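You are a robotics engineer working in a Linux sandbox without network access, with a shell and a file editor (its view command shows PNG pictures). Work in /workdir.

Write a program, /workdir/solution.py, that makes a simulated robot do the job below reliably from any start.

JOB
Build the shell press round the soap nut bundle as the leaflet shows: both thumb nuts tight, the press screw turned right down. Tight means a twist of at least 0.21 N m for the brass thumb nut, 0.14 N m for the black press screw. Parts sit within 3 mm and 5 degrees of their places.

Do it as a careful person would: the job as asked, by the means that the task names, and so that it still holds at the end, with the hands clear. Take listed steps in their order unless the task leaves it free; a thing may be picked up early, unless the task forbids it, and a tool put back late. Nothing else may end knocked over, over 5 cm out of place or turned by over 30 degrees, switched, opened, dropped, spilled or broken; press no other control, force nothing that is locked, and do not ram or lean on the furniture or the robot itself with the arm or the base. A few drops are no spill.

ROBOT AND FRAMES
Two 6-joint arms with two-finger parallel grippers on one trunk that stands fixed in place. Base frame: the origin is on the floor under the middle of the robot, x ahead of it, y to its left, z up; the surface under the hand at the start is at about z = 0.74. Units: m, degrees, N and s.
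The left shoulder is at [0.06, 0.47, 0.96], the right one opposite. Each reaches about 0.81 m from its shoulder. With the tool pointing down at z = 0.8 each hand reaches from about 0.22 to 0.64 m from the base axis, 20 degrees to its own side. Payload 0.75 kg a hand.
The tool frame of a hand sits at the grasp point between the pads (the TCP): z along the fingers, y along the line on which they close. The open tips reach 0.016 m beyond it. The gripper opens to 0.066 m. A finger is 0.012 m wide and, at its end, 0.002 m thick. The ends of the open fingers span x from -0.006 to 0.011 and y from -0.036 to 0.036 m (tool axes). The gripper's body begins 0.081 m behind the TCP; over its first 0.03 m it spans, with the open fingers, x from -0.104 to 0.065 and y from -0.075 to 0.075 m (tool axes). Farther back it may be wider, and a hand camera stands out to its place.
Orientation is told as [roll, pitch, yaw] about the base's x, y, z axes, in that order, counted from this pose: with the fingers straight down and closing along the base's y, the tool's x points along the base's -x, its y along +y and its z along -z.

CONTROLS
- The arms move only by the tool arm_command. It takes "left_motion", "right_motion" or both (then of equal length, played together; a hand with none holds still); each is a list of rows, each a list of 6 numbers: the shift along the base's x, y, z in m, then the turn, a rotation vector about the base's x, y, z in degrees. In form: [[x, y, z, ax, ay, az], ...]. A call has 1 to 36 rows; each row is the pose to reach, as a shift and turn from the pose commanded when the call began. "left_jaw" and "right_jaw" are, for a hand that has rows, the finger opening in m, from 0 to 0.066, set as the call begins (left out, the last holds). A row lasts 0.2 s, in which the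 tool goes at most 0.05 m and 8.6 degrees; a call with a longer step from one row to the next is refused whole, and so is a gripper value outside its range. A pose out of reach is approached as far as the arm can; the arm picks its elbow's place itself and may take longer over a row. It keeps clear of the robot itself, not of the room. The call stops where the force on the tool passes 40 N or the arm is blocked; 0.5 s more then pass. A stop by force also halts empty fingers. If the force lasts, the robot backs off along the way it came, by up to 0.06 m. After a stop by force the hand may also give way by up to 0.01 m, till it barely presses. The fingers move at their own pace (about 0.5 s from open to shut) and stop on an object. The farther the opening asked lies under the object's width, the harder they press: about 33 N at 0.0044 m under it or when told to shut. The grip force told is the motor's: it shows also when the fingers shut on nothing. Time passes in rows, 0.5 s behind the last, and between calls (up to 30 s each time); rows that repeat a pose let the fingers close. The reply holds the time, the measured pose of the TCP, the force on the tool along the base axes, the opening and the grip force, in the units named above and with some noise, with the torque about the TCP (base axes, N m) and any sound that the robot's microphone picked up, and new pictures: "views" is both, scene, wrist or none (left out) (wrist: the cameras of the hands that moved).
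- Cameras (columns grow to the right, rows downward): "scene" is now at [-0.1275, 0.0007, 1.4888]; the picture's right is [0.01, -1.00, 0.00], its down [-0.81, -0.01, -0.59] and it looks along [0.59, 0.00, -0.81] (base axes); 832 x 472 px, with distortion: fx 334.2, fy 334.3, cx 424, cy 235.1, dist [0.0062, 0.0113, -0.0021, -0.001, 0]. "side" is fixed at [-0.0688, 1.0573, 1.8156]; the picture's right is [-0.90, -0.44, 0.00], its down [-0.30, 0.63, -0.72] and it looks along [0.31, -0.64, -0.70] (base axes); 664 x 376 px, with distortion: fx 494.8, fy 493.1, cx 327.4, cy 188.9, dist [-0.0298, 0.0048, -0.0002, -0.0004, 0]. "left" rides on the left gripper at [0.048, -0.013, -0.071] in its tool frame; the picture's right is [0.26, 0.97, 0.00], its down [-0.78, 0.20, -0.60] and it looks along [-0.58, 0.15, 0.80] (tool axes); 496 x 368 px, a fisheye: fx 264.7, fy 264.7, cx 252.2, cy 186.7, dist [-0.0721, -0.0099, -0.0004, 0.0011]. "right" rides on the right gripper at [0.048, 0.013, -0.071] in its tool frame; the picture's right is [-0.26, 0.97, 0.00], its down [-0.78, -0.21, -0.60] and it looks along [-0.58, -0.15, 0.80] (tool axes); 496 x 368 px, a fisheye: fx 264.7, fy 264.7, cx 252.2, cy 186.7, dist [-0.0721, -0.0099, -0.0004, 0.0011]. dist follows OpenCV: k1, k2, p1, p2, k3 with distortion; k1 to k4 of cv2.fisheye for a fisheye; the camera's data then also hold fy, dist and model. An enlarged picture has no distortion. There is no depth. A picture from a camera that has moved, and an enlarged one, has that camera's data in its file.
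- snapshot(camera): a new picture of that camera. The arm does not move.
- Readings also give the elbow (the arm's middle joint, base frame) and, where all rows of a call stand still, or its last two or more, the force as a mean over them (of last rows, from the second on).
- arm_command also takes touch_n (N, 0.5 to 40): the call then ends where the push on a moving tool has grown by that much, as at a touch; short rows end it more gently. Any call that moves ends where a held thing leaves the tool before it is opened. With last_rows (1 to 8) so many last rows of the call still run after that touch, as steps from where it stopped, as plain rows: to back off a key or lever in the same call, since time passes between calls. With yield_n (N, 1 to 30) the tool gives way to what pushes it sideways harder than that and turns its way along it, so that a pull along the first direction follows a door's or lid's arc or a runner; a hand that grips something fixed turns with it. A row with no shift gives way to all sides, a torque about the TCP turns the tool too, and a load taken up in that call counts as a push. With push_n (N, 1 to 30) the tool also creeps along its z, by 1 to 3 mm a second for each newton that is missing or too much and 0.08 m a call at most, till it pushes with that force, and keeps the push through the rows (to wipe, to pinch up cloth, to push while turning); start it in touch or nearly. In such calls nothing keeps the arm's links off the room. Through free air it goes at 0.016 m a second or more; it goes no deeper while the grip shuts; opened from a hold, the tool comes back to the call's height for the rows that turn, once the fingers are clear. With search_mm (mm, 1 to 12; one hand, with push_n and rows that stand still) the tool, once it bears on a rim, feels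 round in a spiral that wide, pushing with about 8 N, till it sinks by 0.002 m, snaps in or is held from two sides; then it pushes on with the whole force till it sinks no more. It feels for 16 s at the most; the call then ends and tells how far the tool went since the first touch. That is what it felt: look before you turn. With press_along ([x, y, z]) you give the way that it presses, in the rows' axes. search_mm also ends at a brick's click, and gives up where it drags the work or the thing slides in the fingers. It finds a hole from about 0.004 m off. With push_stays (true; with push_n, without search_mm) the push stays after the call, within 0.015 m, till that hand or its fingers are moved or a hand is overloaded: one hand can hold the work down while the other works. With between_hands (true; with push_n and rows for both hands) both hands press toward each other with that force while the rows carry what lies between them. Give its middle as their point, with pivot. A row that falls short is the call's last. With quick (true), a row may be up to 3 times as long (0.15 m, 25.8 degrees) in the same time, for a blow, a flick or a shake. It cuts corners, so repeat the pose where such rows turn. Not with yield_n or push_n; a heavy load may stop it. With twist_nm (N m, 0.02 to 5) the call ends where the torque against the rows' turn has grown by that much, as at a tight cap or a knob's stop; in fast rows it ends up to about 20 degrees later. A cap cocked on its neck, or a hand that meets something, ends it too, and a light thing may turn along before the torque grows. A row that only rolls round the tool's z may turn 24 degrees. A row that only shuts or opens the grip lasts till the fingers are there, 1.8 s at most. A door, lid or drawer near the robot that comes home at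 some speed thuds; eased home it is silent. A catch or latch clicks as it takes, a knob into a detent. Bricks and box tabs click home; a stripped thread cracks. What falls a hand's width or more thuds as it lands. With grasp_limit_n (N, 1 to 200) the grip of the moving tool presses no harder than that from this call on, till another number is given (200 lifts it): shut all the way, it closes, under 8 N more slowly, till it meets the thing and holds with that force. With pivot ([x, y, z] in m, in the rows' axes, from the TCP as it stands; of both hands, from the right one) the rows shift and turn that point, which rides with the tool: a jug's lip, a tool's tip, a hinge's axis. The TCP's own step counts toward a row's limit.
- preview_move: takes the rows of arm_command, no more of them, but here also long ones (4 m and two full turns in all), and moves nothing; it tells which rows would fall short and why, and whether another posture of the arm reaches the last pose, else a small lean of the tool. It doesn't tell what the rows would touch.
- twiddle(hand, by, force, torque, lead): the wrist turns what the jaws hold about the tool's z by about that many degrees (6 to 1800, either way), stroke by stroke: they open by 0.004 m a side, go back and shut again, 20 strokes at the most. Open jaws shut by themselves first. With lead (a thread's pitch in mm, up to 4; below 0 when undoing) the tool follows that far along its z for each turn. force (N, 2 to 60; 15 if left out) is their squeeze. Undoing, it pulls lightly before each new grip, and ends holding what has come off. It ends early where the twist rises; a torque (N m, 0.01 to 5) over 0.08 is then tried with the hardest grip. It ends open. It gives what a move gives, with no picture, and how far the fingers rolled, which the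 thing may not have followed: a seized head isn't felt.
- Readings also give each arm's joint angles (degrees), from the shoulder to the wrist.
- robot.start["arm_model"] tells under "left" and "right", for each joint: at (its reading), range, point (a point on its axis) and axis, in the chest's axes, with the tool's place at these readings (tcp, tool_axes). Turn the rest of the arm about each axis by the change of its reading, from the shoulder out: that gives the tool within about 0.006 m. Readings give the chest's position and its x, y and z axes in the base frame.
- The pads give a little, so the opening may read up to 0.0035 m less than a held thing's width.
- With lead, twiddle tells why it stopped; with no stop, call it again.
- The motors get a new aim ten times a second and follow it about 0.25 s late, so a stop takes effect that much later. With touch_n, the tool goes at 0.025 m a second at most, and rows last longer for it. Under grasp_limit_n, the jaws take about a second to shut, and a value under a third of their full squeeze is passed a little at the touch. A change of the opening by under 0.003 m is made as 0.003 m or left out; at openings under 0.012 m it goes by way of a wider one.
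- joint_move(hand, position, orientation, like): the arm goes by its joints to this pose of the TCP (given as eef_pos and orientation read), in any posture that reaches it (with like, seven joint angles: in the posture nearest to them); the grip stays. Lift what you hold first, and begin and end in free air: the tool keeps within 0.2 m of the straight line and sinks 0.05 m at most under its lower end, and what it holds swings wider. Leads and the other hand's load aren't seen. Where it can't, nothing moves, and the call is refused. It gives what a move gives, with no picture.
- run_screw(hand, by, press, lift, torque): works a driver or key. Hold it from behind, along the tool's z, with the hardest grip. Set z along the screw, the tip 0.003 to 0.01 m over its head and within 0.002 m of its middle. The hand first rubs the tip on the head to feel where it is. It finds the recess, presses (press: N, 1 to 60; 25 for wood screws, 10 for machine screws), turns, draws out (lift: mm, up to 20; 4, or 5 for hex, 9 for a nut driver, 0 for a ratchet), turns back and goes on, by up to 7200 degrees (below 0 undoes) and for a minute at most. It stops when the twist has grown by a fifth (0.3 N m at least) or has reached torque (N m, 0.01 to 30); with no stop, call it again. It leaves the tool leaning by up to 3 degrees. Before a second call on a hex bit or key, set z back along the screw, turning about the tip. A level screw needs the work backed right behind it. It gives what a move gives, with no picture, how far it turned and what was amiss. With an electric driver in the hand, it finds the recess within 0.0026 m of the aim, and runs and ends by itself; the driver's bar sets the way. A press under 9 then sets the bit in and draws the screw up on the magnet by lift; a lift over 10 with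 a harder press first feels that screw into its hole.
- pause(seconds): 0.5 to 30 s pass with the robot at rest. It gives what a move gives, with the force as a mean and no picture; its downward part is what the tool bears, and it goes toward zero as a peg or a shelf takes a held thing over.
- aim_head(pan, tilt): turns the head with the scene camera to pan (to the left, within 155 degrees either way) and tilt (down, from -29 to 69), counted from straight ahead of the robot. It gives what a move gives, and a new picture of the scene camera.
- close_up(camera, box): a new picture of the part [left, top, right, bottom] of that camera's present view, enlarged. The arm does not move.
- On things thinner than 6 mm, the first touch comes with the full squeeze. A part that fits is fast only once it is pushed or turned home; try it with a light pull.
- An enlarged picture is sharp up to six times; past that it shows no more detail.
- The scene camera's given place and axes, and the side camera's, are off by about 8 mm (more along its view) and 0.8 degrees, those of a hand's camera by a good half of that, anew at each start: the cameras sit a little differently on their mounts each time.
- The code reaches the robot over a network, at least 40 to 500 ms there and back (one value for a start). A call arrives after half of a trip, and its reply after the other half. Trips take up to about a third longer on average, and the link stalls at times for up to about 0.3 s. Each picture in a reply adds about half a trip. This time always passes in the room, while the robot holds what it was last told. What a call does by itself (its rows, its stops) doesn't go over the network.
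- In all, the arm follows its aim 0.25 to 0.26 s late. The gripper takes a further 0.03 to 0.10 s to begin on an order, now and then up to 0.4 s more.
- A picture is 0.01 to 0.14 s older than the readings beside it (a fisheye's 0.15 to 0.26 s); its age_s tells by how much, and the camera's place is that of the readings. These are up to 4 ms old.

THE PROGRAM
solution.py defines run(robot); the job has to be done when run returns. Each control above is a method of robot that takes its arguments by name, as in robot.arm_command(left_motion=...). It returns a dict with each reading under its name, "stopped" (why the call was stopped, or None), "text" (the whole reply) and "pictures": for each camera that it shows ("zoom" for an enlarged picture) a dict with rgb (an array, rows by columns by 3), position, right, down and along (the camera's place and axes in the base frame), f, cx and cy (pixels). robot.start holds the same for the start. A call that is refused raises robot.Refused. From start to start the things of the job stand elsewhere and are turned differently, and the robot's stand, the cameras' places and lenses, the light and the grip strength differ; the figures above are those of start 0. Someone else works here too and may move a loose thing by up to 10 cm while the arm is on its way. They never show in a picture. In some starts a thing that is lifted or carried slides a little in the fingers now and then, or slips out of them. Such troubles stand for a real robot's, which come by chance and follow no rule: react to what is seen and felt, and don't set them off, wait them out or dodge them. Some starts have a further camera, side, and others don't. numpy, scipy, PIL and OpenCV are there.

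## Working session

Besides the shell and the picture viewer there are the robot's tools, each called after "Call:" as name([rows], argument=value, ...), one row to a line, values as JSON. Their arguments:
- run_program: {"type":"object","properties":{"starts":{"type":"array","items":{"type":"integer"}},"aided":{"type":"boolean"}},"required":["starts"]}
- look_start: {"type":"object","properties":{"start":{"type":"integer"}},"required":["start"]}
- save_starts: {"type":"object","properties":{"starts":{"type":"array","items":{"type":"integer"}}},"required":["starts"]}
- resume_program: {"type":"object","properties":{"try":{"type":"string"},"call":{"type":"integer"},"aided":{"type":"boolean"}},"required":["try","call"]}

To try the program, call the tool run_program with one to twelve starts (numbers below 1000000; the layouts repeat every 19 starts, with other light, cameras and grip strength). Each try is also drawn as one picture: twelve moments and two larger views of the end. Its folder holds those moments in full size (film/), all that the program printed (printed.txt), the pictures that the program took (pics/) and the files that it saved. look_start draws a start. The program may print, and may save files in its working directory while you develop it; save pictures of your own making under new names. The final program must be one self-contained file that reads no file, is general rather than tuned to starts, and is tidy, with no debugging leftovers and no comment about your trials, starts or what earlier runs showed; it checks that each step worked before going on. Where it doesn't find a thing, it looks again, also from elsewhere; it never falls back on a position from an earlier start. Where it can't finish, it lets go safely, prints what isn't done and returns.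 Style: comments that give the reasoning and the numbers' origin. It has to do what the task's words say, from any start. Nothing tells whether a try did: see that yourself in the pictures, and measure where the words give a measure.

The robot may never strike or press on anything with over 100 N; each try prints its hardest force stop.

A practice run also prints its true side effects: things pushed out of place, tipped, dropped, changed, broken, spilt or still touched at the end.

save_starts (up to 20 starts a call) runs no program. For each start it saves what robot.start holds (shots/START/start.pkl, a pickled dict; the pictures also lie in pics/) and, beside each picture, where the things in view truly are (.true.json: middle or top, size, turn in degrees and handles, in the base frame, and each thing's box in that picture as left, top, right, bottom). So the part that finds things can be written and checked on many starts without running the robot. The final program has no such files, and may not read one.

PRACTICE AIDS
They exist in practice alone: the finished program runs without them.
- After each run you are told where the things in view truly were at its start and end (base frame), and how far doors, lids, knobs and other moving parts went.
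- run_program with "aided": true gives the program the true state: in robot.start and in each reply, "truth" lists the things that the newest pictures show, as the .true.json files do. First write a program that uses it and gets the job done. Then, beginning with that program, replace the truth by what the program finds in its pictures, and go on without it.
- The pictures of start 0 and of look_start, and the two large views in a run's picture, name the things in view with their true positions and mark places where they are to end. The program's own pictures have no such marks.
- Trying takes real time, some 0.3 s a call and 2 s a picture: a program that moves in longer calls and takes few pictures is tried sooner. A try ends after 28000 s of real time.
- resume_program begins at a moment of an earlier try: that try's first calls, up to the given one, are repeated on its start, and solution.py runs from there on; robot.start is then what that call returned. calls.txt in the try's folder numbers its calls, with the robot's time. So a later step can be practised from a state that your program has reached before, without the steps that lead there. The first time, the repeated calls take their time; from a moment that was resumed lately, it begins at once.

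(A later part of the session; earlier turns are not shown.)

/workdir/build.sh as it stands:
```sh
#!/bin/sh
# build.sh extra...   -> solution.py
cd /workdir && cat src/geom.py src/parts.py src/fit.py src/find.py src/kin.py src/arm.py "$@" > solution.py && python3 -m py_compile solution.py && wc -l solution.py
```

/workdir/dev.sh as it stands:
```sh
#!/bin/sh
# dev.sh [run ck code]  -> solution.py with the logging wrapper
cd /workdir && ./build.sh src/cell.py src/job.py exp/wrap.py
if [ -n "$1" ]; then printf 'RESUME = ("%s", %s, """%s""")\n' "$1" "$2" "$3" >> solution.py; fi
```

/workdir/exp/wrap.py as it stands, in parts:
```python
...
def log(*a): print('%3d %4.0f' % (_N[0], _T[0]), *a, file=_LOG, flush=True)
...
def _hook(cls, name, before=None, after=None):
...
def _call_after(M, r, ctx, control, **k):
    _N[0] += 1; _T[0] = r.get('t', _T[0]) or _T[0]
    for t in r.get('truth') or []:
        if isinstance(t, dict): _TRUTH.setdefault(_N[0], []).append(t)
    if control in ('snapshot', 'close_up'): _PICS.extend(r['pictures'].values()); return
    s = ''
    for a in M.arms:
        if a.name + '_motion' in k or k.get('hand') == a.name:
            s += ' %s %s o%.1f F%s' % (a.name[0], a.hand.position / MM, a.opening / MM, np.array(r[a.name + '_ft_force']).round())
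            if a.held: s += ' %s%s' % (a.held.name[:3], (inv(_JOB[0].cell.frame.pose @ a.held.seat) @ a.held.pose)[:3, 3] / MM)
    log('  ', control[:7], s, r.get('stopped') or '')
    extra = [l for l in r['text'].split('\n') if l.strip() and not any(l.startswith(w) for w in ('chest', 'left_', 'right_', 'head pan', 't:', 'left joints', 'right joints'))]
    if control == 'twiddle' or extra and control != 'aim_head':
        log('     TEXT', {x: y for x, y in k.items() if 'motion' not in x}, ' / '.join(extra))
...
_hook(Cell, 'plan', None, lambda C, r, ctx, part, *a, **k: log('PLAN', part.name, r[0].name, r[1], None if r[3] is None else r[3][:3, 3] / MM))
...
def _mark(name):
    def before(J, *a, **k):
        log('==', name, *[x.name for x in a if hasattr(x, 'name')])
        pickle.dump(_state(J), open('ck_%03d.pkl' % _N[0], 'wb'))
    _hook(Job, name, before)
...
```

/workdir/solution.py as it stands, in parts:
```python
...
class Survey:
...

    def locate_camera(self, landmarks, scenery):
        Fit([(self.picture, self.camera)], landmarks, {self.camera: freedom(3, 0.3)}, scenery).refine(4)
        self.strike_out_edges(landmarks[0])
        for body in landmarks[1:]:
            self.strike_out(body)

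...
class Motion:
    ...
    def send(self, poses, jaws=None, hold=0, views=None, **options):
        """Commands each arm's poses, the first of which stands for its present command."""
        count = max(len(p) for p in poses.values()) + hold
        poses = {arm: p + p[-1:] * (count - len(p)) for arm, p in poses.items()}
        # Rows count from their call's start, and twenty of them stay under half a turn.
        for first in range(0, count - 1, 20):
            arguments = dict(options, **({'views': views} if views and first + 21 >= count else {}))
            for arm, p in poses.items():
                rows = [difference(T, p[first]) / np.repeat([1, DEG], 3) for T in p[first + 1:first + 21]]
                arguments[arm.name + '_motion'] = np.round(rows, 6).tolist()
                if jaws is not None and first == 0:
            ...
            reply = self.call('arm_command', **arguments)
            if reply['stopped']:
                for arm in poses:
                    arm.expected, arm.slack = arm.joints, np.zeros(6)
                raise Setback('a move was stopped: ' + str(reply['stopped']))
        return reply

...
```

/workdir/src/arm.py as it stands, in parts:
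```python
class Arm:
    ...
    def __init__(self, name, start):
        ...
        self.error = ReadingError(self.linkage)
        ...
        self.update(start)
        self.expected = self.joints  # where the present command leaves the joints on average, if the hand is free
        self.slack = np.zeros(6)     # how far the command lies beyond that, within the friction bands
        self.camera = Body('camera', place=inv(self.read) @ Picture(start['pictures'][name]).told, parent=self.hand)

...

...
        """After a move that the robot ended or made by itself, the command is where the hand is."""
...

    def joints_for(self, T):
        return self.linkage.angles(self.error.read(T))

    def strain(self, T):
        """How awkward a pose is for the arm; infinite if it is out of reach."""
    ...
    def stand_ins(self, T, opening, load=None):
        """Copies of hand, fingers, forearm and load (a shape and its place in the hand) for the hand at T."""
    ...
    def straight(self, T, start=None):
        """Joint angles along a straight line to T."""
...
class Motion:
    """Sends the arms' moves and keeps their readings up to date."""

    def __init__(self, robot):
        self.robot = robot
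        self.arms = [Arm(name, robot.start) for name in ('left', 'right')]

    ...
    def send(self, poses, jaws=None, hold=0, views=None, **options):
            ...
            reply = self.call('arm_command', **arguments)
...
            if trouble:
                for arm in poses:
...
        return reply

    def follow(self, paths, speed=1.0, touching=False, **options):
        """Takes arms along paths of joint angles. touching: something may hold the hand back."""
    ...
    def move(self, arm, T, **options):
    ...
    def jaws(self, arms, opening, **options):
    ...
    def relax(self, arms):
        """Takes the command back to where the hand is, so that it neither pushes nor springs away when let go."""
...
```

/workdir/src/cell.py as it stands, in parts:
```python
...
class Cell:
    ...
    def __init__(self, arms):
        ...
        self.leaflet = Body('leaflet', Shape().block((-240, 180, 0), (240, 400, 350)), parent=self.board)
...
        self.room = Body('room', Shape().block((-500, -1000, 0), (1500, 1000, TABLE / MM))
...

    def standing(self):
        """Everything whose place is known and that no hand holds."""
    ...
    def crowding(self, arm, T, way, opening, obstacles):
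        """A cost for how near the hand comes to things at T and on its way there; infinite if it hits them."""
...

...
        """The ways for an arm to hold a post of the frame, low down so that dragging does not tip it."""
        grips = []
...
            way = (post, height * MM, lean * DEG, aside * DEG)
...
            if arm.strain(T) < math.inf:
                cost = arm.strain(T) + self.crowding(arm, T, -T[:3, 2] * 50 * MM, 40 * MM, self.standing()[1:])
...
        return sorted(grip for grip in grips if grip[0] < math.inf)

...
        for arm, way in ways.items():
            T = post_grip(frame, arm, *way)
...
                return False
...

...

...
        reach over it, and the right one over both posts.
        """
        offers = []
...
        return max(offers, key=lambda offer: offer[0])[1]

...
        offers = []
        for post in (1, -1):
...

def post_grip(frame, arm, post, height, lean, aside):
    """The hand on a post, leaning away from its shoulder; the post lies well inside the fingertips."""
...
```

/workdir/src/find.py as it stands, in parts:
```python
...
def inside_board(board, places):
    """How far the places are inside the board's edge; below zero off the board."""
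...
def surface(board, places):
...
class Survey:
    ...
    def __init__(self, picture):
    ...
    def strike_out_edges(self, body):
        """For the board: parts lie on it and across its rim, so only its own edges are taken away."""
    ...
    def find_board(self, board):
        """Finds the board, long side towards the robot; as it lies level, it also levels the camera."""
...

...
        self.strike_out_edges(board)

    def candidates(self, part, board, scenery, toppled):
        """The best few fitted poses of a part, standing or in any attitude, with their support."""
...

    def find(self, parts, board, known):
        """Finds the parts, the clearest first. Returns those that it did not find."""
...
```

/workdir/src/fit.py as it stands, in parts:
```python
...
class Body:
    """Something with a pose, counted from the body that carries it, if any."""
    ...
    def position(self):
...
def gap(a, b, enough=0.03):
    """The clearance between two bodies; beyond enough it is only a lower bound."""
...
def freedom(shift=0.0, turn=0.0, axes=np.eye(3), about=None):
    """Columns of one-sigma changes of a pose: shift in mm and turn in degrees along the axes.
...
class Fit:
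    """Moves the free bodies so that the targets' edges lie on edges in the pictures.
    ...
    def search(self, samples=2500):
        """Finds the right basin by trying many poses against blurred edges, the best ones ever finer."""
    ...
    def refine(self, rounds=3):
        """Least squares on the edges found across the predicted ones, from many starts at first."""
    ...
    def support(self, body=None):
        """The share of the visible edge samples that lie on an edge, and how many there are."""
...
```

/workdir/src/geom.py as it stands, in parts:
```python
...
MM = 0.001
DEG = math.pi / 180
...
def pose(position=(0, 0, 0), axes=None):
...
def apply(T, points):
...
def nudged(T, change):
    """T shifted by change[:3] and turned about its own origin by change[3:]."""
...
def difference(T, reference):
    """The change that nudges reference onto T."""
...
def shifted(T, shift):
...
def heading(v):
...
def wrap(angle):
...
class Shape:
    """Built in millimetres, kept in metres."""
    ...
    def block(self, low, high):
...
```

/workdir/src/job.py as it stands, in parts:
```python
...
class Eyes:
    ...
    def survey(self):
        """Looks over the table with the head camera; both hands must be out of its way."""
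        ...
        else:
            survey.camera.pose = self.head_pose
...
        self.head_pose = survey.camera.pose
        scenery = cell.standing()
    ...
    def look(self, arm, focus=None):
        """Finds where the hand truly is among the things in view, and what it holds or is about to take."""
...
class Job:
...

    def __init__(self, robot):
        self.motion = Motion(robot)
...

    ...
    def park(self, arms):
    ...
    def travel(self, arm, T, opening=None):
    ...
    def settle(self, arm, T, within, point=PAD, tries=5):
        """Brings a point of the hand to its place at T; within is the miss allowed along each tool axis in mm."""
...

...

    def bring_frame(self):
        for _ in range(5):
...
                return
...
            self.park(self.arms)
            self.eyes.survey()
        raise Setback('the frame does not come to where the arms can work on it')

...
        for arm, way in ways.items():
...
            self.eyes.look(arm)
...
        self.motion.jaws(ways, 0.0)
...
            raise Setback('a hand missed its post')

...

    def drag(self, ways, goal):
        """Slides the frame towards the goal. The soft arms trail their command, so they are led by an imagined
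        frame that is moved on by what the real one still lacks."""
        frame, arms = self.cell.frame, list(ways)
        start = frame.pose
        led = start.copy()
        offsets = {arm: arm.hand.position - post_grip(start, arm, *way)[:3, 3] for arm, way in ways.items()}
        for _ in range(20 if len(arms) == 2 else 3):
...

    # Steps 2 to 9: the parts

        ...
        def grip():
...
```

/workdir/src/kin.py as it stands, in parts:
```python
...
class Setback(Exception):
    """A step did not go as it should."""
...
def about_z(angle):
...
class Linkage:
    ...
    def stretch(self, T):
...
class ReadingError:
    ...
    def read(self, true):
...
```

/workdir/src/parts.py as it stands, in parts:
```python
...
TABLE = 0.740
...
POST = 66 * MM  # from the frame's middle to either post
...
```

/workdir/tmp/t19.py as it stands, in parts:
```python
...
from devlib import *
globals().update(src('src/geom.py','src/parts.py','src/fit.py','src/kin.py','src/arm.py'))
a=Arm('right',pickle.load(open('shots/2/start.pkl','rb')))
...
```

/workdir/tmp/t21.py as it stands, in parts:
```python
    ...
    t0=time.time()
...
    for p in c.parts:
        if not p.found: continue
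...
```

```bash
cd /workdir && python3 - <<'E'
s=open('src/arm.py').read()
s=s.replace("""            if reply['stopped']:
                for arm in poses:
                    arm.expected, arm.slack = arm.joints, np.zeros(6)
                raise Setback('a move was stopped: ' + str(reply['stopped']))
""","""            trouble = reply['stopped'] or next((key for key in reply if 'out of reach' in key), None)
            if trouble:
                for arm in poses:
                    arm.take_stock()
                raise Setback('a move ended early: %s' % trouble)
""")
s=s.replace("""    def joints_for(self, T):""","""    def take_stock(self):
        \"\"\"After a move that the robot ended or made by itself, the command is where the hand is.\"\"\"
        self.expected, self.slack = self.joints, np.zeros(6)

    def joints_for(self, T):""")
s=s.replace("""        self.expected = self.joints  # where the present command leaves the joints on average, if the hand is free
        self.slack = np.zeros(6)     # how far the command lies beyond that, within the friction bands
""","""        self.expected = self.joints  # where the present command leaves the joints on average, if the hand is free
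        self.slack = np.zeros(6)     # how far the command lies beyond that, within the friction bands
""")
open('src/arm.py','w').write(s)

s=open('src/cell.py').read()
s=s.replace("""        # The table, and the plate that the arms stand on, with 5 mm to spare for the head camera's error.
        self.room = Body('room', Shape().block((-500, -1000, 0), (1500, 1000, TABLE / MM))
                         .block((-500, -600, 0), (195, 600, 800)))
""","""        # The table, and the box round the arms' base plate that the robot keeps its hands out of. preview_move
        # shows that box to end at x = 168 and z = 840; the rest is for the error of the arms' readings.
        self.room = Body('room', Shape().block((-500, -1000, 0), (1500, 1000, TABLE / MM))
                         .block((-500, -600, 0), (185, 600, 845)))
""")
a=s.index("    def post_grips(")
b=s.index("def post_grip(frame")
s=s[:a]+'''    def post_grips(self, arm, post):
        """The ways for an arm to hold a post of the frame, low down so that dragging does not tip it."""
        grips = []
        for height, lean, aside in itertools.product((65, 78), (30, 37, 45, 55, 65), (0, 12, -12)):
            way = (post, height * MM, lean * DEG, aside * DEG)
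            T = post_grip(self.frame.pose, arm, *way)
            if arm.strain(T) < math.inf:
                cost = arm.strain(T) + self.crowding(arm, T, -T[:3, 2] * 50 * MM, 40 * MM, self.standing()[1:])
                grips.append((cost + (height - 65) / 10, way))
        return sorted(grip for grip in grips if grip[0] < math.inf)

    def can_drag(self, frame, ways):
        """Whether, with the frame at that pose, the hands on its posts are in reach and clear of things."""
        trial, hands = Body('frame', self.frame.shape, frame), []
        for arm, way in ways.items():
            T = post_grip(frame, arm, *way)
            hands.append(arm.stand_ins(T, 40 * MM))
            gaps = self.gaps(hands[-1], [trial] + self.standing()[2:])
            if arm.linkage.stretch(T) > 0.99 or gaps[:2].min() < 4 * MM or gaps[2:].min() < 0:
                return False
        return len(hands) == 1 or min(gap(a, b) for a, b in itertools.product(*hands)) > 12 * MM

    def station(self, post):
        """Where the frame is to stand, with this post to the left and clear of parts that jut over the board.

        Where it is delivered, an upright hand does not reach it. Between the robot and the board both arms
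        reach over it, and the right one over both posts.
        """
        offers = []
        for y in (-0.025, -0.01, -0.04, 0.005):
            trial = Body('trial', self.frame.shape, pose((0.28, y, TABLE), about_z(post * math.pi / 2)))
            offers.append((min([gap(trial, part) for part in self.standing()[2:]] + [15 * MM]), trial.pose))
        return max(offers, key=lambda offer: offer[0])[1]

    def plan_drag(self):
        """The hands' grips on the posts and the frame's goal. Best are two hands that can go all the way."""
        left, right = self.arms
        grips = {(arm, post): self.post_grips(arm, post) for arm in self.arms for post in (1, -1)}
        offers = []
        for post in (1, -1):
            goal = self.station(post)
            turning = 8 * abs(difference(goal, self.frame.pose)[5])

            def costs(arm, held):
                return sorted((cost + 10 * (not self.can_drag(goal, {arm: way})), way) for cost, way in grips[arm, held])[:6]

            lefts, rights = costs(left, post), costs(right, -post)
            offers += [(turning + a + b, {left: one, right: other}, goal) for a, one in lefts for b, other in rights]
            offers += [(turning + cost + 100, {arm: way}, goal) for arm, ways in ((left, lefts), (right, rights))
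                       for cost, way in ways]
        for _, ways, goal in sorted(offers, key=lambda offer: offer[0]):
            if self.can_drag(self.frame.pose, ways):
                return ways, goal
        raise Setback('no hand reaches a post of the frame')


'''+s[b:]
open('src/cell.py','w').write(s)

s=open('src/job.py').read()
a=s.index("    # The frame stands out of reach of an upright hand.")
b=s.index("    def __init__(self, robot):\n        self.motion = Motion(robot)")
s=s[:a]+'    """The steps of the leaflet."""\n\n'+s[b:]
a=s.index("    def frame_goal(self):")
b=s.index("    # Steps 2 to 9")
s=s[:a]+'''    def frame_in_place(self):
        frame = self.cell.frame
        miss = difference(self.cell.station(math.copysign(1, frame.pose[1, 0])), frame.pose)
        on_board = inside_board(self.cell.board, apply(frame.pose, frame.shape.skin)).max() > -2 * MM
        return np.linalg.norm(miss[:2]) < 18 * MM and abs(miss[5]) < 15 * DEG and not on_board

    def bring_frame(self):
        for _ in range(5):
            if self.frame_in_place():
                return
            ways, goal = self.cell.plan_drag()
            self.take_posts(ways)
            self.drag(ways, goal)
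            self.park(self.arms)
            self.eyes.survey()
        raise Setback('the frame does not come to where the arms can work on it')

    def take_posts(self, ways):
        frame = self.cell.frame
        for arm, way in ways.items():
            self.travel(arm, post_grip(frame.pose, arm, *way) @ pose((0, 0, -90 * MM)), 40 * MM)
            self.eyes.look(arm)
            self.motion.move(arm, post_grip(frame.pose, arm, *way) @ pose((0, 0, -40 * MM)), speed=0.5, hold=2)
            self.eyes.look(arm, frame)
            self.settle(arm, post_grip(frame.pose, arm, *way), (3, 2, 3))
        self.motion.jaws(ways, 0.0)
        if not self.on_posts(ways):
            raise Setback('a hand missed its post')

    @staticmethod
    def on_posts(arms):
        return all(11 * MM < arm.opening < 17 * MM for arm in arms)

    def drag(self, ways, goal):
        """Slides the frame towards the goal. The soft arms trail their command, so they are led by an imagined
        frame that is moved on by what the real one still lacks."""
        frame, arms = self.cell.frame, list(ways)
        start = frame.pose
        led = start.copy()
        offsets = {arm: arm.hand.position - post_grip(start, arm, *way)[:3, 3] for arm, way in ways.items()}
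        for _ in range(20 if len(arms) == 2 else 3):
            lack = difference(goal, frame.pose) * (1, 1, 0, 0, 0, len(arms) == 2)
            lead, far = difference(led, frame.pose), np.linalg.norm(lack[:2])
            if far < 5 * MM and abs(lack[5]) < 5 * DEG or np.linalg.norm(lead[:2]) > 35 * MM:
                break
            share = min(0.8, 30 * MM / far)
            turn = np.clip(lack[5] * min(0.8, 1.5 * share), *(np.array([-18, 18]) * DEG - lead[5]))
            led = nudged(led, np.r_[lack[:2] * share, -lead[2], 0, 0, turn])
            if not self.cell.can_drag(led, ways):
                break
            self.motion.follow({arm: arm.straight(shifted(post_grip(led, arm, *way), offsets[arm]))
                                for arm, way in ways.items()}, speed=0.3, touching=True)
            posts = {way[0]: arm.hand.position - offsets[arm] for arm, way in ways.items()}
            axes = about_z(heading(posts[1] - posts[-1])) if len(arms) == 2 else start[:3, :3]
            middle = np.mean([at - post * POST * axes[:, 0] for post, at in posts.items()], axis=0)
            frame.pose = pose((*middle[:2], surface(self.cell.board, middle)), axes)
            if not self.on_posts(arms):
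                break
        self.motion.relax(arms)
        self.motion.jaws(arms, 40 * MM)
        self.motion.follow({arm: arm.straight(arm.hand.pose @ pose((0, 0, -70 * MM))) for arm in arms}, speed=0.5)

'''+s[b:]
s=s.replace("arm.expected, arm.slack = arm.joints, np.zeros(6)\n        self.back_off","arm.take_stock()\n        self.back_off")
s=s.replace("""            survey.camera.pose = self.head_pose
            survey.locate_camera([cell.board], cell.standing())
""","""            survey.camera.pose = self.head_pose
            survey.find_board_again(cell.board)
""")
open('src/job.py','w').write(s)

s=open('src/find.py').read()
a=s.index("    def locate_camera(");b=s.index("    def candidates(")
s=s[:a]+'''    def find_board_again(self, board):
        """The head has not moved, but the board lies loose on the table."""
        view, before = [(self.picture, self.camera)], board.pose
        fit = Fit(view, [board], {board: freedom((4, 4, 0), (0, 0, 1))}, [board]).search(800).refine(4)
        if fit.support()[0] < 0.45 and not self.find_board(board):
            board.pose = before
        self.strike_out_edges(board)

'''+s[b:]
open('src/find.py','w').write(s)

s=open('exp/wrap.py').read()
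s=s.replace("('chest', 'left_', 'right_', 'head pan', 't:')","('chest', 'left_', 'right_', 'head pan', 't:', 'left joints', 'right joints')")
s=s.replace(", [x for x in r if not any(x.startswith(w) for w in ('chest', 'left_', 'right_', 'head pan', 'text', 'pictures', 'stopped'))])", ")")
s=s.replace("def _mark(name):","_hook(Cell, 'plan_drag', None, lambda C, r, ctx: log('DRAG', [(a.name, (np.array(w) / (1, MM, DEG, DEG)).round().tolist()) for a, w in r[0].items()], r[1][:3, 3] / MM, heading(r[1][:, 0]) / DEG))\ndef _mark(name):")
open('exp/wrap.py','w').write(s)

s=open('tmp/t21.py').read()
a=s.index("    J.travel=J.settle");b=s.index("    for p in c.parts:")
s=s[:a]+"""    w,goal=c.plan_drag(); out=[' '.join(f'{a.name[0]}{v[0]:+d} h{v[1]/MM:.0f} l{v[2]/DEG:.0f} a{v[3]/DEG:.0f}' for a,v in w.items())+f' goal {c.can_drag(goal,w)} {time.time()-t0:.0f}s']
    c.frame.pose=goal; out.append('y%.0f'%(c.frame.position[1]/MM))
    if os.environ.get('DRAG'): print(s,out); continue
"""+s[b:]
open('tmp/t21.py','w').write(s)
E
export OMP_NUM_THREADS=1; DRAG=1 python3 tmp/t21.py $(seq 0 18)
```

```text
0 ['l-1 h78 l37 a0 r+1 h78 l37 a0 goal True 1s', 'y-25']
1 ['l+1 h78 l30 a0 r-1 h65 l55 a0 goal False 1s', 'y-25']
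2 ['l-1 h78 l45 a0 r+1 h78 l30 a0 goal True 1s', 'y-25']
3 ['l-1 h78 l45 a0 r+1 h78 l37 a0 goal True 1s', 'y-10']
4 ['l-1 h78 l37 a0 r+1 h78 l30 a0 goal True 1s', 'y-25']
5 ['l-1 h78 l37 a0 r+1 h78 l37 a0 goal True 1s', 'y-25']
6 ['l-1 h78 l37 a0 r+1 h78 l37 a0 goal True 1s', 'y-25']
7 ['l-1 h78 l37 a0 r+1 h78 l37 a0 goal True 1s', 'y-25']
8 ['l+1 h78 l45 a0 r-1 h78 l45 a0 goal True 1s', 'y-25']
9 ['l-1 h78 l37 a0 r+1 h78 l37 a0 goal True 1s', 'y-25']
10 ['l-1 h78 l45 a0 r+1 h78 l37 a12 goal True 1s', 'y-25']
11 ['l-1 h78 l37 a0 r+1 h78 l45 a0 goal True 1s', 'y-25']
12 ['l-1 h78 l45 a0 r+1 h78 l30 a12 goal True 1s', 'y-25']
13 ['l-1 h78 l45 a0 r+1 h78 l37 a0 goal True 1s', 'y-25']
14 ['l-1 h78 l37 a0 r+1 h78 l45 a12 goal True 1s', 'y-25']
15 ['l-1 h78 l45 a0 r+1 h78 l30 a0 goal True 1s', 'y-25']
16 ['l-1 h78 l37 a0 r+1 h78 l37 a0 goal True 1s', 'y-25']
17 ['l+1 h78 l30 a0 r-1 h78 l37 a0 goal True 1s', 'y-25']
18 ['l-1 h78 l37 a0 r+1 h78 l37 a0 goal True 1s', 'y-25']
```

```bash
cd /workdir && ./dev.sh && cat > lg.sh <<'E'
#!/bin/sh
# lg.sh runprefix [from] [to] [width]
d=$(ls -d /workdir/runs/$1* | head -1)
sed 's/  */ /g; s/\[ /[/g; s/^ //; s/arm_com //' $d/log.txt | awk -v a=${2:-0} -v b=${3:-99999} '($1+0>=a && $1+0<=b) || $1 !~ /^[0-9]+$/' | cut -c1-${4:-230}
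E
chmod +x lg.sh
```

```text
1895 solution.py
```

Call:
run_program(starts=[0,8])

```text
start 0: the program ran to its end; ended at 296 s after 137 calls; force stops 0; side effects: press basket is still touched; picture: runs/017_start0/film.png
truly, at the start (base frame, m): red press frame middle [0.507, -0.031, 0.823], turned -78.0 degrees; drip cup middle [0.596, 0.12, 0.77], turned -92.0 degrees; black sieve plate middle [0.599, 0.269, 0.756], turned 139.0 degrees; press basket middle [0.506, 0.124, 0.772], turned -92.0 degrees; brown soap nut bundle middle [0.525, 0.282, 0.76], turned 97.0 degrees; wooden ram middle [0.499, 0.196, 0.763], turned 120.0 degrees; red press bridge middle [0.44, -0.286, 0.761], turned 76.0 degrees; brass thumb nut middle [0.544, -0.175, 0.755], turned -169.0 degrees; brass thumb nut middle [0.517, -0.289, 0.755], turned 112.0 degrees; black press screw middle [0.591, -0.23, 0.773], turned -92.0 degrees; teal t-shirt middle [0.511, 0.543, 0.772], its own corners (two of the hem, then the upper outer ends) [[0.515, 0.464, 0.741], [0.507, 0.536, 0.741], [0.609, 0.592, 0.741], [0.434, 0.488, 0.741]], the middle of its top edge [0.534, 0.627, 0.745], 20% lying open; teal parts board middle [0.519, -0.027, 0.755], turned -92.0 degrees
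truly, at the end (base frame, m): red press frame middle [0.29, -0.019, 0.815], turned -90.0 degrees; drip cup middle [0.29, -0.019, 0.778], turned -104.0 degrees; black sieve plate middle [0.29, -0.02, 0.802], turned 98.0 degrees; press basket middle [0.292, -0.018, 0.853], turned -113.0 degrees; brown soap nut bundle middle [0.525, 0.282, 0.76], turned 96.0 degrees; wooden ram middle [0.498, 0.196, 0.763], turned 120.0 degrees; red press bridge middle [0.439, -0.286, 0.761], turned 76.0 degrees; brass thumb nut middle [0.543, -0.175, 0.755], turned -169.0 degrees; brass thumb nut middle [0.516, -0.289, 0.755], turned 112.0 degrees; black press screw middle [0.59, -0.23, 0.773], turned -92.0 degrees; teal parts board middle [0.519, -0.027, 0.755], turned -92.0 degrees
EXC <run_path>.Setback: the basket does not show in the hand
fitted 2 real 485 s

start 8: the program ran to its end; ended at 68 s after 34 calls; force stops 0; side effects: none; picture: runs/017_start8/film.png
truly, at the start (base frame, m): red press frame middle [0.581, 0.017, 0.823], turned 8.0 degrees; drip cup middle [0.625, 0.143, 0.77], turned -89.0 degrees; black sieve plate middle [0.407, 0.184, 0.756], turned -121.0 degrees; press basket middle [0.507, 0.141, 0.772], turned -88.0 degrees; brown soap nut bundle middle [0.563, 0.229, 0.763], turned 58.0 degrees; wooden ram middle [0.681, 0.28, 0.76], turned -86.0 degrees; red press bridge middle [0.414, -0.175, 0.761], turned -55.0 degrees; brass thumb nut middle [0.512, -0.158, 0.755], turned 102.0 degrees; brass thumb nut middle [0.475, -0.305, 0.755], turned 65.0 degrees; black press screw middle [0.617, -0.206, 0.773], turned -88.0 degrees; teal parts board middle [0.532, -0.008, 0.755], turned -88.0 degrees
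truly, at the end (base frame, m): red press frame middle [0.4, -0.008, 0.823], turned 68.0 degrees; drip cup middle [0.623, 0.143, 0.77], turned -89.0 degrees; black sieve plate middle [0.404, 0.183, 0.756], turned -121.0 degrees; press basket middle [0.505, 0.14, 0.772], turned -88.0 degrees; brown soap nut bundle middle [0.56, 0.228, 0.763], turned 58.0 degrees; wooden ram middle [0.679, 0.28, 0.76], turned -86.0 degrees; red press bridge middle [0.412, -0.176, 0.76], turned -55.0 degrees; brass thumb nut middle [0.51, -0.159, 0.755], turned 102.0 degrees; brass thumb nut middle [0.474, -0.306, 0.755], turned 66.0 degrees; black press screw middle [0.615, -0.207, 0.773], turned -88.0 degrees; teal parts board middle [0.529, -0.009, 0.755], turned -88.0 degrees; shell press leaflet middle [0.817, -0.009, 0.873], turned -90.0 degrees
EXC <run_path>.Setback: a move ended early: stopped in row 4 (left hand): the held thing left the tool; the commanded pose is now the measured one
fitted 0 real 150 s
```

```bash
cd /workdir && ./lg.sh 017_start0 22 200 210 | grep -v "^ \|^File\|^J\.\|^~\|^try\|^self\|^return" ; ./lg.sh 017_start8 9 40 | grep "^[0-9]"
```

```text
22 57 l [492.8 20.4 827.2] o13.7 F[-4. 4. 3.] r [518.1 -108.8 826.4] o13.7 F[-7. -6. 2.] 
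22 57 == drag
23 59 l [470.2 21.6 827.7] o13.7 F[12. -12. -5.] r [494.7 -108.3 827.3] o13.7 F[11. 9. -5.] 
24 61 l [441.6 22. 827.7] o13.7 F[10. -10. -5.] r [464.1 -108.8 827.1] o13.7 F[13. 9. -7.] 
25 63 l [414. 25.4 827.6] o13.7 F[9. -13. -6.] r [433.8 -106.8 827.3] o13.7 F[9. 6. -6.] 
26 65 l [385.5 29.7 826. ] o13.7 F[7. -9. -8.] r [402.5 -103.8 828.3] o13.7 F[13. 9. -6.] 
27 67 l [361. 35.5 825.4] o13.7 F[6. -8. -8.] r [364.9 -100.4 824.8] o14.0 F[10. 7. -8.] 
28 70 l [339.5 39.6 824.1] o14.3 F[6. -7. 0.] r [340.2 -96.8 823.4] o14.6 F[11. 10. -0.] 
29 75 l [306.9 41.2 823.5] o14.3 F[6. -8. -1.] r [318.2 -96.7 823. ] o14.0 F[9. 7. -0.] 
30 80 l [300. 40.4 822.7] o13.7 F[2. -4. -0.] r [309.4 -97.7 822.1] o13.7 F[9. 7. -0.] 
31 83 l [285.8 40.8 820.7] o13.7 F[5. -7. -2.] r [280.8 -93.7 820.3] o13.7 F[9. 6. 1.] 
32 88 l [284.6 40.6 820.7] o13.7 F[2. -6. -1.] r [278.8 -93.5 820.7] o13.7 F[5. 3. -1.] 
33 93 l [284.5 40.6 820.7] o13.7 F[2. -6. -1.] r [278.5 -93.2 821.1] o13.7 F[2. 4. -1.] 
34 98 l [284.3 40.6 820.7] o13.7 F[2. -6. -3.] r [278.3 -93.6 820.7] o13.7 F[1. 4. -2.] 
35 99 l [284.3 40.6 820.7] o13.7 F[3. -6. -3.] r [278.3 -93.5 820.6] o13.7 F[1. 5. -3.] 
36 101 l [287.3 42.1 821.1] o39.8 F[1. -1. -3.] r [282.2 -95.3 820.9] o39.8 F[1. 2. -2.] 
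37 106 l [271.3 76.8 883.1] o39.8 F[2. -4. -2.] r [278.1 -113.7 855.6] o39.8 F[1. 5. -3.] 
38 107 l [271.3 77. 883.1] o39.8 F[2. -3. -2.] r [265.1 -130.7 884.2] o39.8 F[1. 5. -3.] 
39 112 l [251.5 495.9 1056.3] o39.8 F[0. -0. -3.] 
40 116 r [251.8 -496.3 1053.9] o39.8 F[0. 0. -3.] 
44 116 SURVEY fra[288.1 -29.5 741.6] t0.0 y89.6 | cup[594.6 106.8 747.9] t0.0 | sie[606.1 258.7 740.7] t0.0 | bas[504.6 111.4 748.1] t0.0 | bun[518.9 258.6 755.9] t78.6 | ram[498.3 184. 748. ] t0.0 | bri[438.2 
44 116 == fit cup
44 116 PLAN cup left 15 [330. 170.7 740. ]
44 116 == pick left cup
45 129 l [576.9 122.3 836.8] o65.8 F[-8. 6. 0.] 
46 131 l [577.2 122.1 836.7] o65.8 F[-8. 5. 1.] 
48 131 LOOK l d[-3.2 -2.5 -0.2 -1.5 0.9 -1.4] sup 0.78/421 | cup sup 0.98/255 d[0.1 0. 0.2 -0. 0. -0. ] [594.7 106.9 748.1] t0.0
49 135 l [587.5 114.2 809.9] o65.8 F[-8. 6. 1.] 
51 135 LOOK l d[0.3 0.1 0.4 0.1 0.2 0.1] sup 0.83/392 | cup sup 0.97/253 d[0.2 -0.1 -0. -0. 0. -0. ] [594.9 106.8 748.1] t0.0
52 138 l [590.5 112.5 810.9] o65.8 F[-4. 3. 2.] 
53 139 l [590. 109.9 811.6] o65.8 F[-4. 2. 1.] 
53 139 settled [-1.6 -0.7 -0.8] rot [-0. -0.3 0.3]
54 141 l [591.7 108.5 790.7] o65.8 F[-9. 6. 1.] 
55 143 l [593.2 107.9 793. ] o65.8 F[-10. 6. 0.] 
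55 143 settled [-0.4 -0.3 -0. ] rot [-0.2 0.1 -0.3]
56 145 l [593.6 108. 793.2] o57.4 F[-10. 8. 1.] 
57 147 l [593.7 107.9 824.9] o57.4 F[12. -6. -3.] cup[138.6 -305.7 24.2] 
57 147 == set_down left
58 152 l [331.7 172.2 824.8] o57.4 F[0. -0. 2.] cup[200. -43.7 24.1] 
60 152 LOOK l d[-1. 0.1 -1.3 -0.3 0.1 -0. ] sup 0.70/281 | cup sup 0.94/251 d[-0.6 -0.1 -0.3 0.3 -0.2 -0.1] 
61 156 l [328.7 172.5 793.4] o57.4 F[-1. 0. 1.] cup[200.8 -39.8 -6.9] 
61 156 settled [-0.7 0.2 -2.6] rot [-0. -0.3 0.2]
62 158 l [328.3 171.7 783.8] o57.4 F[-2. 2. 9.] cup[199.8 -39.4 -16.5] 
62 158 == release left
63 160 l [328.2 171.7 783.7] o57.4 F[-1. 0. -0.] cup[199.8 -39.2 -16.6] 
64 162 l [327.4 170.7 784. ] o66.1 F[1. -2. 0.] 
65 164 l [321.3 178. 818.4] o66.1 F[3. -3. -3.] 
67 164 LOOK l d[-0.4 -0.3 0.2 0.1 -0.1 0.1] sup 0.72/497 | cup sup 0.95/254 d[-0.2 -0.1 0.3 0.2 0.1 -0. ] [329.5 169.8 739.3] t0.0
67 164 PLAN cup left 0 None
67 164 == pick left cup
68 171 l [327.8 171.5 833.8] o66.1 F[-3. 2. 1.] 
70 171 LOOK l d[-0.3 -0.7 0.4 -0. 0.1 -0.1] sup 0.78/486 | cup sup 0.84/239 d[-0.4 -0.1 0.4 0. 0. 0. ] [329.2 169.7 739.7] t0.0
71 176 l [332.9 166.7 802.3] o66.1 F[0. -1. 2.] 
73 176 LOOK l d[-0.3 -0.2 0.2 0.2 0.1 0.1] sup 0.77/475 | cup sup 0.93/238 d[-0.1 -0.3 0.2 0. 0. 0. ] [329.1 169.4 739.9] t0.0
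74 179 l [329.8 167.6 795.8] o66.1 F[-1. -1. 1.] 
74 179 settled [-0.9 -0.6 0.1] rot [-0.1 -0.1 0.1]
75 181 l [329.3 167.7 785.7] o66.1 F[2. -1. 2.] 
75 181 settled [-0.5 -1. -0.8] rot [-0.1 -0. 0.1]
76 183 l [329.1 167.9 785.2] o57.4 F[-0. 0. 6.] 
77 185 l [327.3 169.9 815.8] o57.4 F[-0. -0. -5.] cup[201.9 -37.1 14.9] 
77 185 == insert left
78 190 l [289.3 -30.6 840. ] o57.4 F[0. -1. 1.] cup[1.3 -1. 39.1] 
79 192 l [289.2 -29.5 813.2] o57.4 F[-0. 1. -1.] cup[2.2 -1.1 12.2] 
81 192 LOOK l d[0.5 -0.9 -0.1 0.1 0. 0.1] sup 0.77/634 | cup sup 0.97/242 d[0.2 -1. 0.1 0.3 -0.1 -0. ] 
82 195 l [288.8 -30.2 809.9] o57.4 F[-1. 1. 1.] cup[1.1 0.5 8.8] 
83 197 l [289.3 -31.8 809.8] o57.4 F[-0. 0. 1.] cup[-0.8 -0.2 8.7] 
83 197 settled [-0.8 -0.4 0.1] rot [-0.1 0. -0.3]
85 197 LOOK l d[-0.1 -0.3 0.1 0. -0. 0.1] sup 0.79/616 | cup sup 0.97/242 d[0. -0. -0. 0. -0. -0.] 
86 200 l [289.1 -31.4 809.1] o57.4 F[0. -0. 0.] cup[-0.3 0. 8. ] 
86 200 settled [-0.2 -0.2 -0.2] rot [-0. 0.1 -0.2]
87 202 l [289.4 -31.3 801.2] o57.4 F[-1. 1. 8.] cup[-0.2 -0.3 0.1] 
87 202 == release left
88 204 l [289.1 -30.8 801.2] o57.4 F[1. -1. -0.] cup[0.4 0.1 0.1] 
89 206 l [289.3 -30.9 801.9] o66.1 F[-2. 4. -1.] 
90 208 l [290. -31.4 836.4] o66.1 F[-0. -0. -3.] 
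90 208 == check_seated left cup
92 208 LOOK l d[0.3 0.3 0.8 -0.1 0.1 -0. ] sup 0.81/959 | cup sup 0.98/213 d[0. 0.3 0.2 -0.1 0.1 0. ] [288.1 -29.2 756. ] t0.2 seat[0.2 0.1 0.5] t0.2
92 208 == fit sieve
92 208 PLAN sieve left 8 None
92 208 == pick left sieve
93 218 l [598.7 263.6 815.8] o66.1 F[1. -0. 2.] 
94 220 l [598.5 263.7 815.4] o66.1 F[1. 0. 1.] 
96 220 LOOK l d[1.7 6.1 0.3 0.3 0.6 -0.4] sup 0.75/390 | sieve sup 0.93/343 d[-5.2 0.5 7.8 0.3 0.5 0. ] [600.5 262.5 748.9] t0.6
97 224 l [597.2 263.4 785.2] o66.1 F[-3. 2. 1.] 
99 224 LOOK l d[0.3 0.9 0.3 0.4 0.1 -0.1] sup 0.81/404 | sieve sup 0.94/340 d[-0. 0.5 0. 0.3 -0.1 -0. ] [600.4 262.9 749. ] t0.8
100 227 l [598.1 262.4 781.7] o66.1 F[-3. 1. 1.] 
101 228 l [598.3 262.9 781.6] o66.1 F[-3. -0. 2.] 
101 228 settled [0.2 -0.9 -0.6] rot [-0.1 -0.1 0.2]
102 230 l [597.7 263.6 772. ] o66.1 F[-5. 2. 2.] 
103 232 l [601.7 262.5 775.5] o66.1 F[1. 1. 1.] 
104 234 l [600.4 263.1 772.8] o66.1 F[-3. 0. 2.] 
104 234 settled [-0.3 0.3 0.7] rot [0.1 0. 0.2]
105 236 l [600.9 263.1 772.6] o58.0 F[-3. 1. 4.] 
106 238 l [599.3 262.8 801.4] o58.0 F[1. -0. -4.] sie[294.5 -308. -15.7] 
106 238 == insert left
107 243 l [314. -20.8 863.1] o58.0 F[2. -4. -1.] sie[8.6 -25.4 46. ] 
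108 245 l [291.2 -28. 841.9] o58.0 F[0. -2. 2.] sie[1.2 -2.6 24.8] 
110 245 LOOK l d[-0.3 -0.2 0.1 0.1 -0. -0.1] sup 0.76/649 | sieve sup 0.92/336 d[-0.6 0.5 0.4 0. -0.1 0. ] 
111 248 l [290. -27.5 828.5] o58.0 F[0. -1. 2.] sie[1.8 -2.3 10.8] 
112 250 l [288.6 -29.1 828.1] o58.0 F[-2. 3. 0.] sie[-0. -0.7 10.3] 
112 250 settled [-0.3 0.7 -0.3] rot [-0.4 0.1 0.1]
114 250 LOOK l d[0.1 -0. -0.4 -0.1 -0. 0. ] sup 0.82/615 | sieve sup 0.92/336 d[0. 0. 0. 0. -0. -0.] 
115 254 l [288.2 -26.9 824.8] o58.0 F[-2. 7. 1.] sie[2.6 0.2 6.9] 
116 256 l [289.2 -29.6 827.4] o58.0 F[-2. 4. 1.] sie[-0.3 -1.1 9.4] 
117 258 l [288.5 -29.7 826.9] o58.0 F[-1. 1. 1.] sie[-0.4 -0.3 8.9] 
117 258 settled [-0.5 0.1 0.1] rot [-0. 0. -0.2]
118 260 l [288.6 -30.2 817.5] o58.0 F[2. -2. 5.] sie[-1. -0.4 -0.5] 
118 260 == release left
119 261 l [288.5 -30.3 817.4] o58.0 F[-0. -1. -2.] sie[-1.1 -0.3 -0.5] 
120 263 l [288.3 -30.4 817.4] o66.1 F[0. -1. -0.] 
121 265 l [285.1 -25. 841.2] o66.1 F[1. 0. -4.] 
121 265 == check_seated left sieve
123 265 LOOK l d[0.4 0.4 0.6 -0.1 -0. -0. ] sup 0.77/934 | sieve sup 0.90/221 d[0.1 0.4 0.1 0.2 -0.1 -0. ] [288.7 -30.6 793.6] t0.0 seat[-1.4 -0.4 -0.2] t0.0
123 265 == fit basket
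123 265 PLAN basket left 0 None
123 265 == pick left basket
124 274 l [505.4 110.8 849.1] o66.1 F[-7. 6. 2.] 
126 274 LOOK l d[-0.3 -1.6 0.6 0. -0. 0.2] sup 0.73/357 | basket sup 0.90/211 d[-0.8 -1.5 0.1 -0. 0. 0. ] [504.5 111.1 748.6] t0.0
127 278 l [503.4 108.5 813.7] o66.1 F[-0. 0. 2.] 
129 278 LOOK l d[-0.3 -0.6 -0.1 0. 0. 0.1] sup 0.82/369 | basket sup 0.87/216 d[0.1 -0.2 0. 0. 0. 0. ] [504.6 110.9 748.7] t0.0
130 282 l [505.9 110.3 810.2] o66.1 F[-7. 5. 1.] 
130 282 settled [-0.5 0.3 -1.5] rot [-0.3 -0.3 -0.3]
131 283 l [506.4 110.1 799.5] o66.1 F[1. -0. 1.] 
132 285 l [504.7 109.8 798. ] o66.1 F[1. -1. 1.] 
132 285 settled [0.3 -0.8 -0.4] rot [0.2 0.1 0.2]
133 287 l [505.4 110.9 797.6] o47.3 F[-0. 2. 4.] 
134 289 l [503.6 112. 824. ] o47.3 F[0. -0. -4.] bas[143.8 -212.5 -28.8] 
134 289 == insert left
135 294 l [290.7 -29.7 879.2] o47.3 F[1. -0. 1.] bas[-0.6 -1.7 26.4] 
137 294 !! SETBACK in look : the basket does not show in the hand
137 294 LOOK l d[0.6 0.5 0.5 -0.1 0.2 -0.1] sup 0.79/613 | basket sup 0.00/0 d[0. 0. 0. -0. -0. 0.] 
137 294 Traceback (most recent call last):
raise Setback('the %s does not show in the hand' % part.name)
<run_path>.Setback: the basket does not show in the hand

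9 7 SURVEY fra[576.5 25.5 748.4] t0.0 y7.4 | cup[620.5 151.9 747.6] t0.0 | sie[401.5 193.1 747.8] t0.0 | bas[501.9 149.6 747.9] t0.0 | bun[558.2 237.6 747.9] t0.0 | ram[678.5 290.9 740.4] t15.1 | bri[412.2 -167.1 749.3] t15.1 y124
9 7 == bring_frame
9 7 DRAG [('left', [1.0, 78.0, 45.0, -12.0]), ('right', [-1.0, 78.0, 37.0, 0.0])] [280. -10. 740.] 90.0
9 7 == take_posts
10 25 l [593.9 84.6 874.8] o39.9 F[-6. 4. 1.] 
11 26 l [594.1 84.3 875. ] o39.9 F[-5. 3. 1.] 
12 26 LOOK l d[-5.7 5.8 -5.3 2.7 -1.2 -4.6] sup 0.75/577
13 28 l [623.9 57.5 850.4] o39.9 F[-8. 5. 1.] 
15 28 LOOK l d[-1.5 0.9 0.3 -0.2 -0.4 0. ] sup 0.77/373 | frame sup 0.76/380 d[-0.8 1.1 0.5 0. 0. -0.6] [575.6 26.1 749. ] t0.0 y6.7
16 32 l [641.3 33.6 824.4] o39.9 F[-10. 7. 1.] 
16 32 settled [1.8 0.1 2. ] rot [0.4 -0.1 -0.1]
17 36 r [470.9 -26.4 887.1] o39.9 F[-4. -4. 2.] 
18 37 r [471.1 -26.2 887.3] o39.9 F[-5. -4. 1.] 
19 37 LOOK r d[-5. 7.3 4. 3.5 2.4 -4.9] sup 0.73/645
20 40 r [492.6 -1.8 854.8] o39.9 F[-4. -5. 1.] 
22 40 LOOK r d[0.2 -0.2 0.6 -0.1 0.2 -0.1] sup 0.76/627 | frame sup 0.85/466 d[-0.5 -0.3 0.8 0. -0. -0. ] [575.8 25.4 749.8] t0.0 y7.2
23 43 r [510.5 15.9 826.1] o39.9 F[-4. -5. 0.] 
23 43 settled [1.7 -0.9 0.9] rot [-0.1 0.2 0.1]
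24 44 l [641.1 33.2 823.6] o13.5 F[-8. 6. 1.] r [509.7 16.9 826. ] o13.5 F[-5. -6. 3.] 
24 44 == drag
25 46 l [613.6 47. 823.6] o13.9 F[18. -12. -7.] r [489.9 -2.9 826.1] o13.9 F[8. 5. -6.] 
26 48 l [578.8 54.9 824. ] o13.9 F[15. -9. -5.] r [463.8 -15.7 825.8] o13.9 F[11. 11. -5.] 
27 50 l [542.1 63. 823.7] o13.9 F[13. -7. -6.] r [439.1 -27.7 825.9] o13.9 F[10. 10. -5.] 
28 52 l [506.9 68.5 823.3] o13.9 F[12. -7. -9.] r [415.5 -37.2 825.7] o13.9 F[8. 11. -7.] 
29 54 l [471.7 76.3 822.9] o13.9 F[12. -6. -9.] r [394.3 -48.3 826. ] o13.9 F[5. 7. -5.] 
30 58 l [444.1 72.3 824.6] o13.9 F[-1. -5. -1.] r [376.9 -59.6 825.8] o13.9 F[10. 12. -12.] 
31 63 l [439. 70.4 824.7] o13.9 F[2. -2. -6.] r [375.8 -60.9 826.1] o13.9 F[6. 6. -10.] 
32 65 l [431.4 73.8 825. ] o13.9 F[12. -8. -11.] r [373.7 -60.3 826.2] o13.9 F[1. 2. -6.] 
33 66 l [401.1 75.3 827.8] o13.5 F[11. -3. -7.] r [356.4 -69.1 824.5] o13.5 F[6. 7. -8.] 
34 68 l [361.5 59.2 826.3] o0.0 F[-1. 2. -1.] r [342.8 -68.3 825.4] o0.0 F[-1. -1. -1.] stopped in row 4 (left hand): the held thing left the tool; the commanded pose is now the measured one
34 68 TEXT {} stopped in row 4 (left hand): the held thing left the tool; the commanded pose is now the measured one
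34 68 !! SETBACK in drag : a move ended early: stopped in row 4 (left hand): the held thing left the tool; the commanded pose is now the measured one
34 68 Traceback (most recent call last):
```

```bash
cd /workdir && ls runs/017_start8/film runs/017_start0/looks | head -60 | tr '\n' ' '; python3 mont.py 2 700 runs/017_start0/looks/137.jpg runs/017_start0/looks/129.jpg runs/017_start0/looks/114.jpg runs/017_start0/looks/085.jpg; sed -n 24,36p runs/017_start8/calls.txt
```

```text
runs/017_start0/looks: 009_survey.pkl 011.jpg 011.pkl 014.jpg 014.pkl 017.jpg 017.pkl 020.jpg 020.pkl 044_survey.pkl 048.jpg 048.pkl 051.jpg 051.pkl 060.jpg 060.pkl 067.jpg 067.pkl 070.jpg 070.pkl 073.jpg 073.pkl 081.jpg 081.pkl 085.jpg 085.pkl 092.jpg 092.pkl 096.jpg 096.pkl 099.jpg 099.pkl 110.jpg 110.pkl 114.jpg 114.pkl 123.jpg 123.pkl 126.jpg 126.pkl 129.jpg 129.pkl 137.jpg 137.pkl  runs/017_start8/film: 00_0s.png 01_6s.png 02_25s.png 03_32s.png 04_37s.png 05_43s.png 06_43s.png 07_48s.png 08_54s.png 09_63s.png 10_68s.png 11_68s.png 24 44.3 s arm_command
25 46.5 s arm_command
26 48.3 s arm_command
27 50.1 s arm_command
28 51.9 s arm_command
29 53.9 s arm_command
30 58.5 s arm_command
31 63.2 s arm_command
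32 64.6 s arm_command
33 66.4 s arm_command
34 68.2 s arm_command
```

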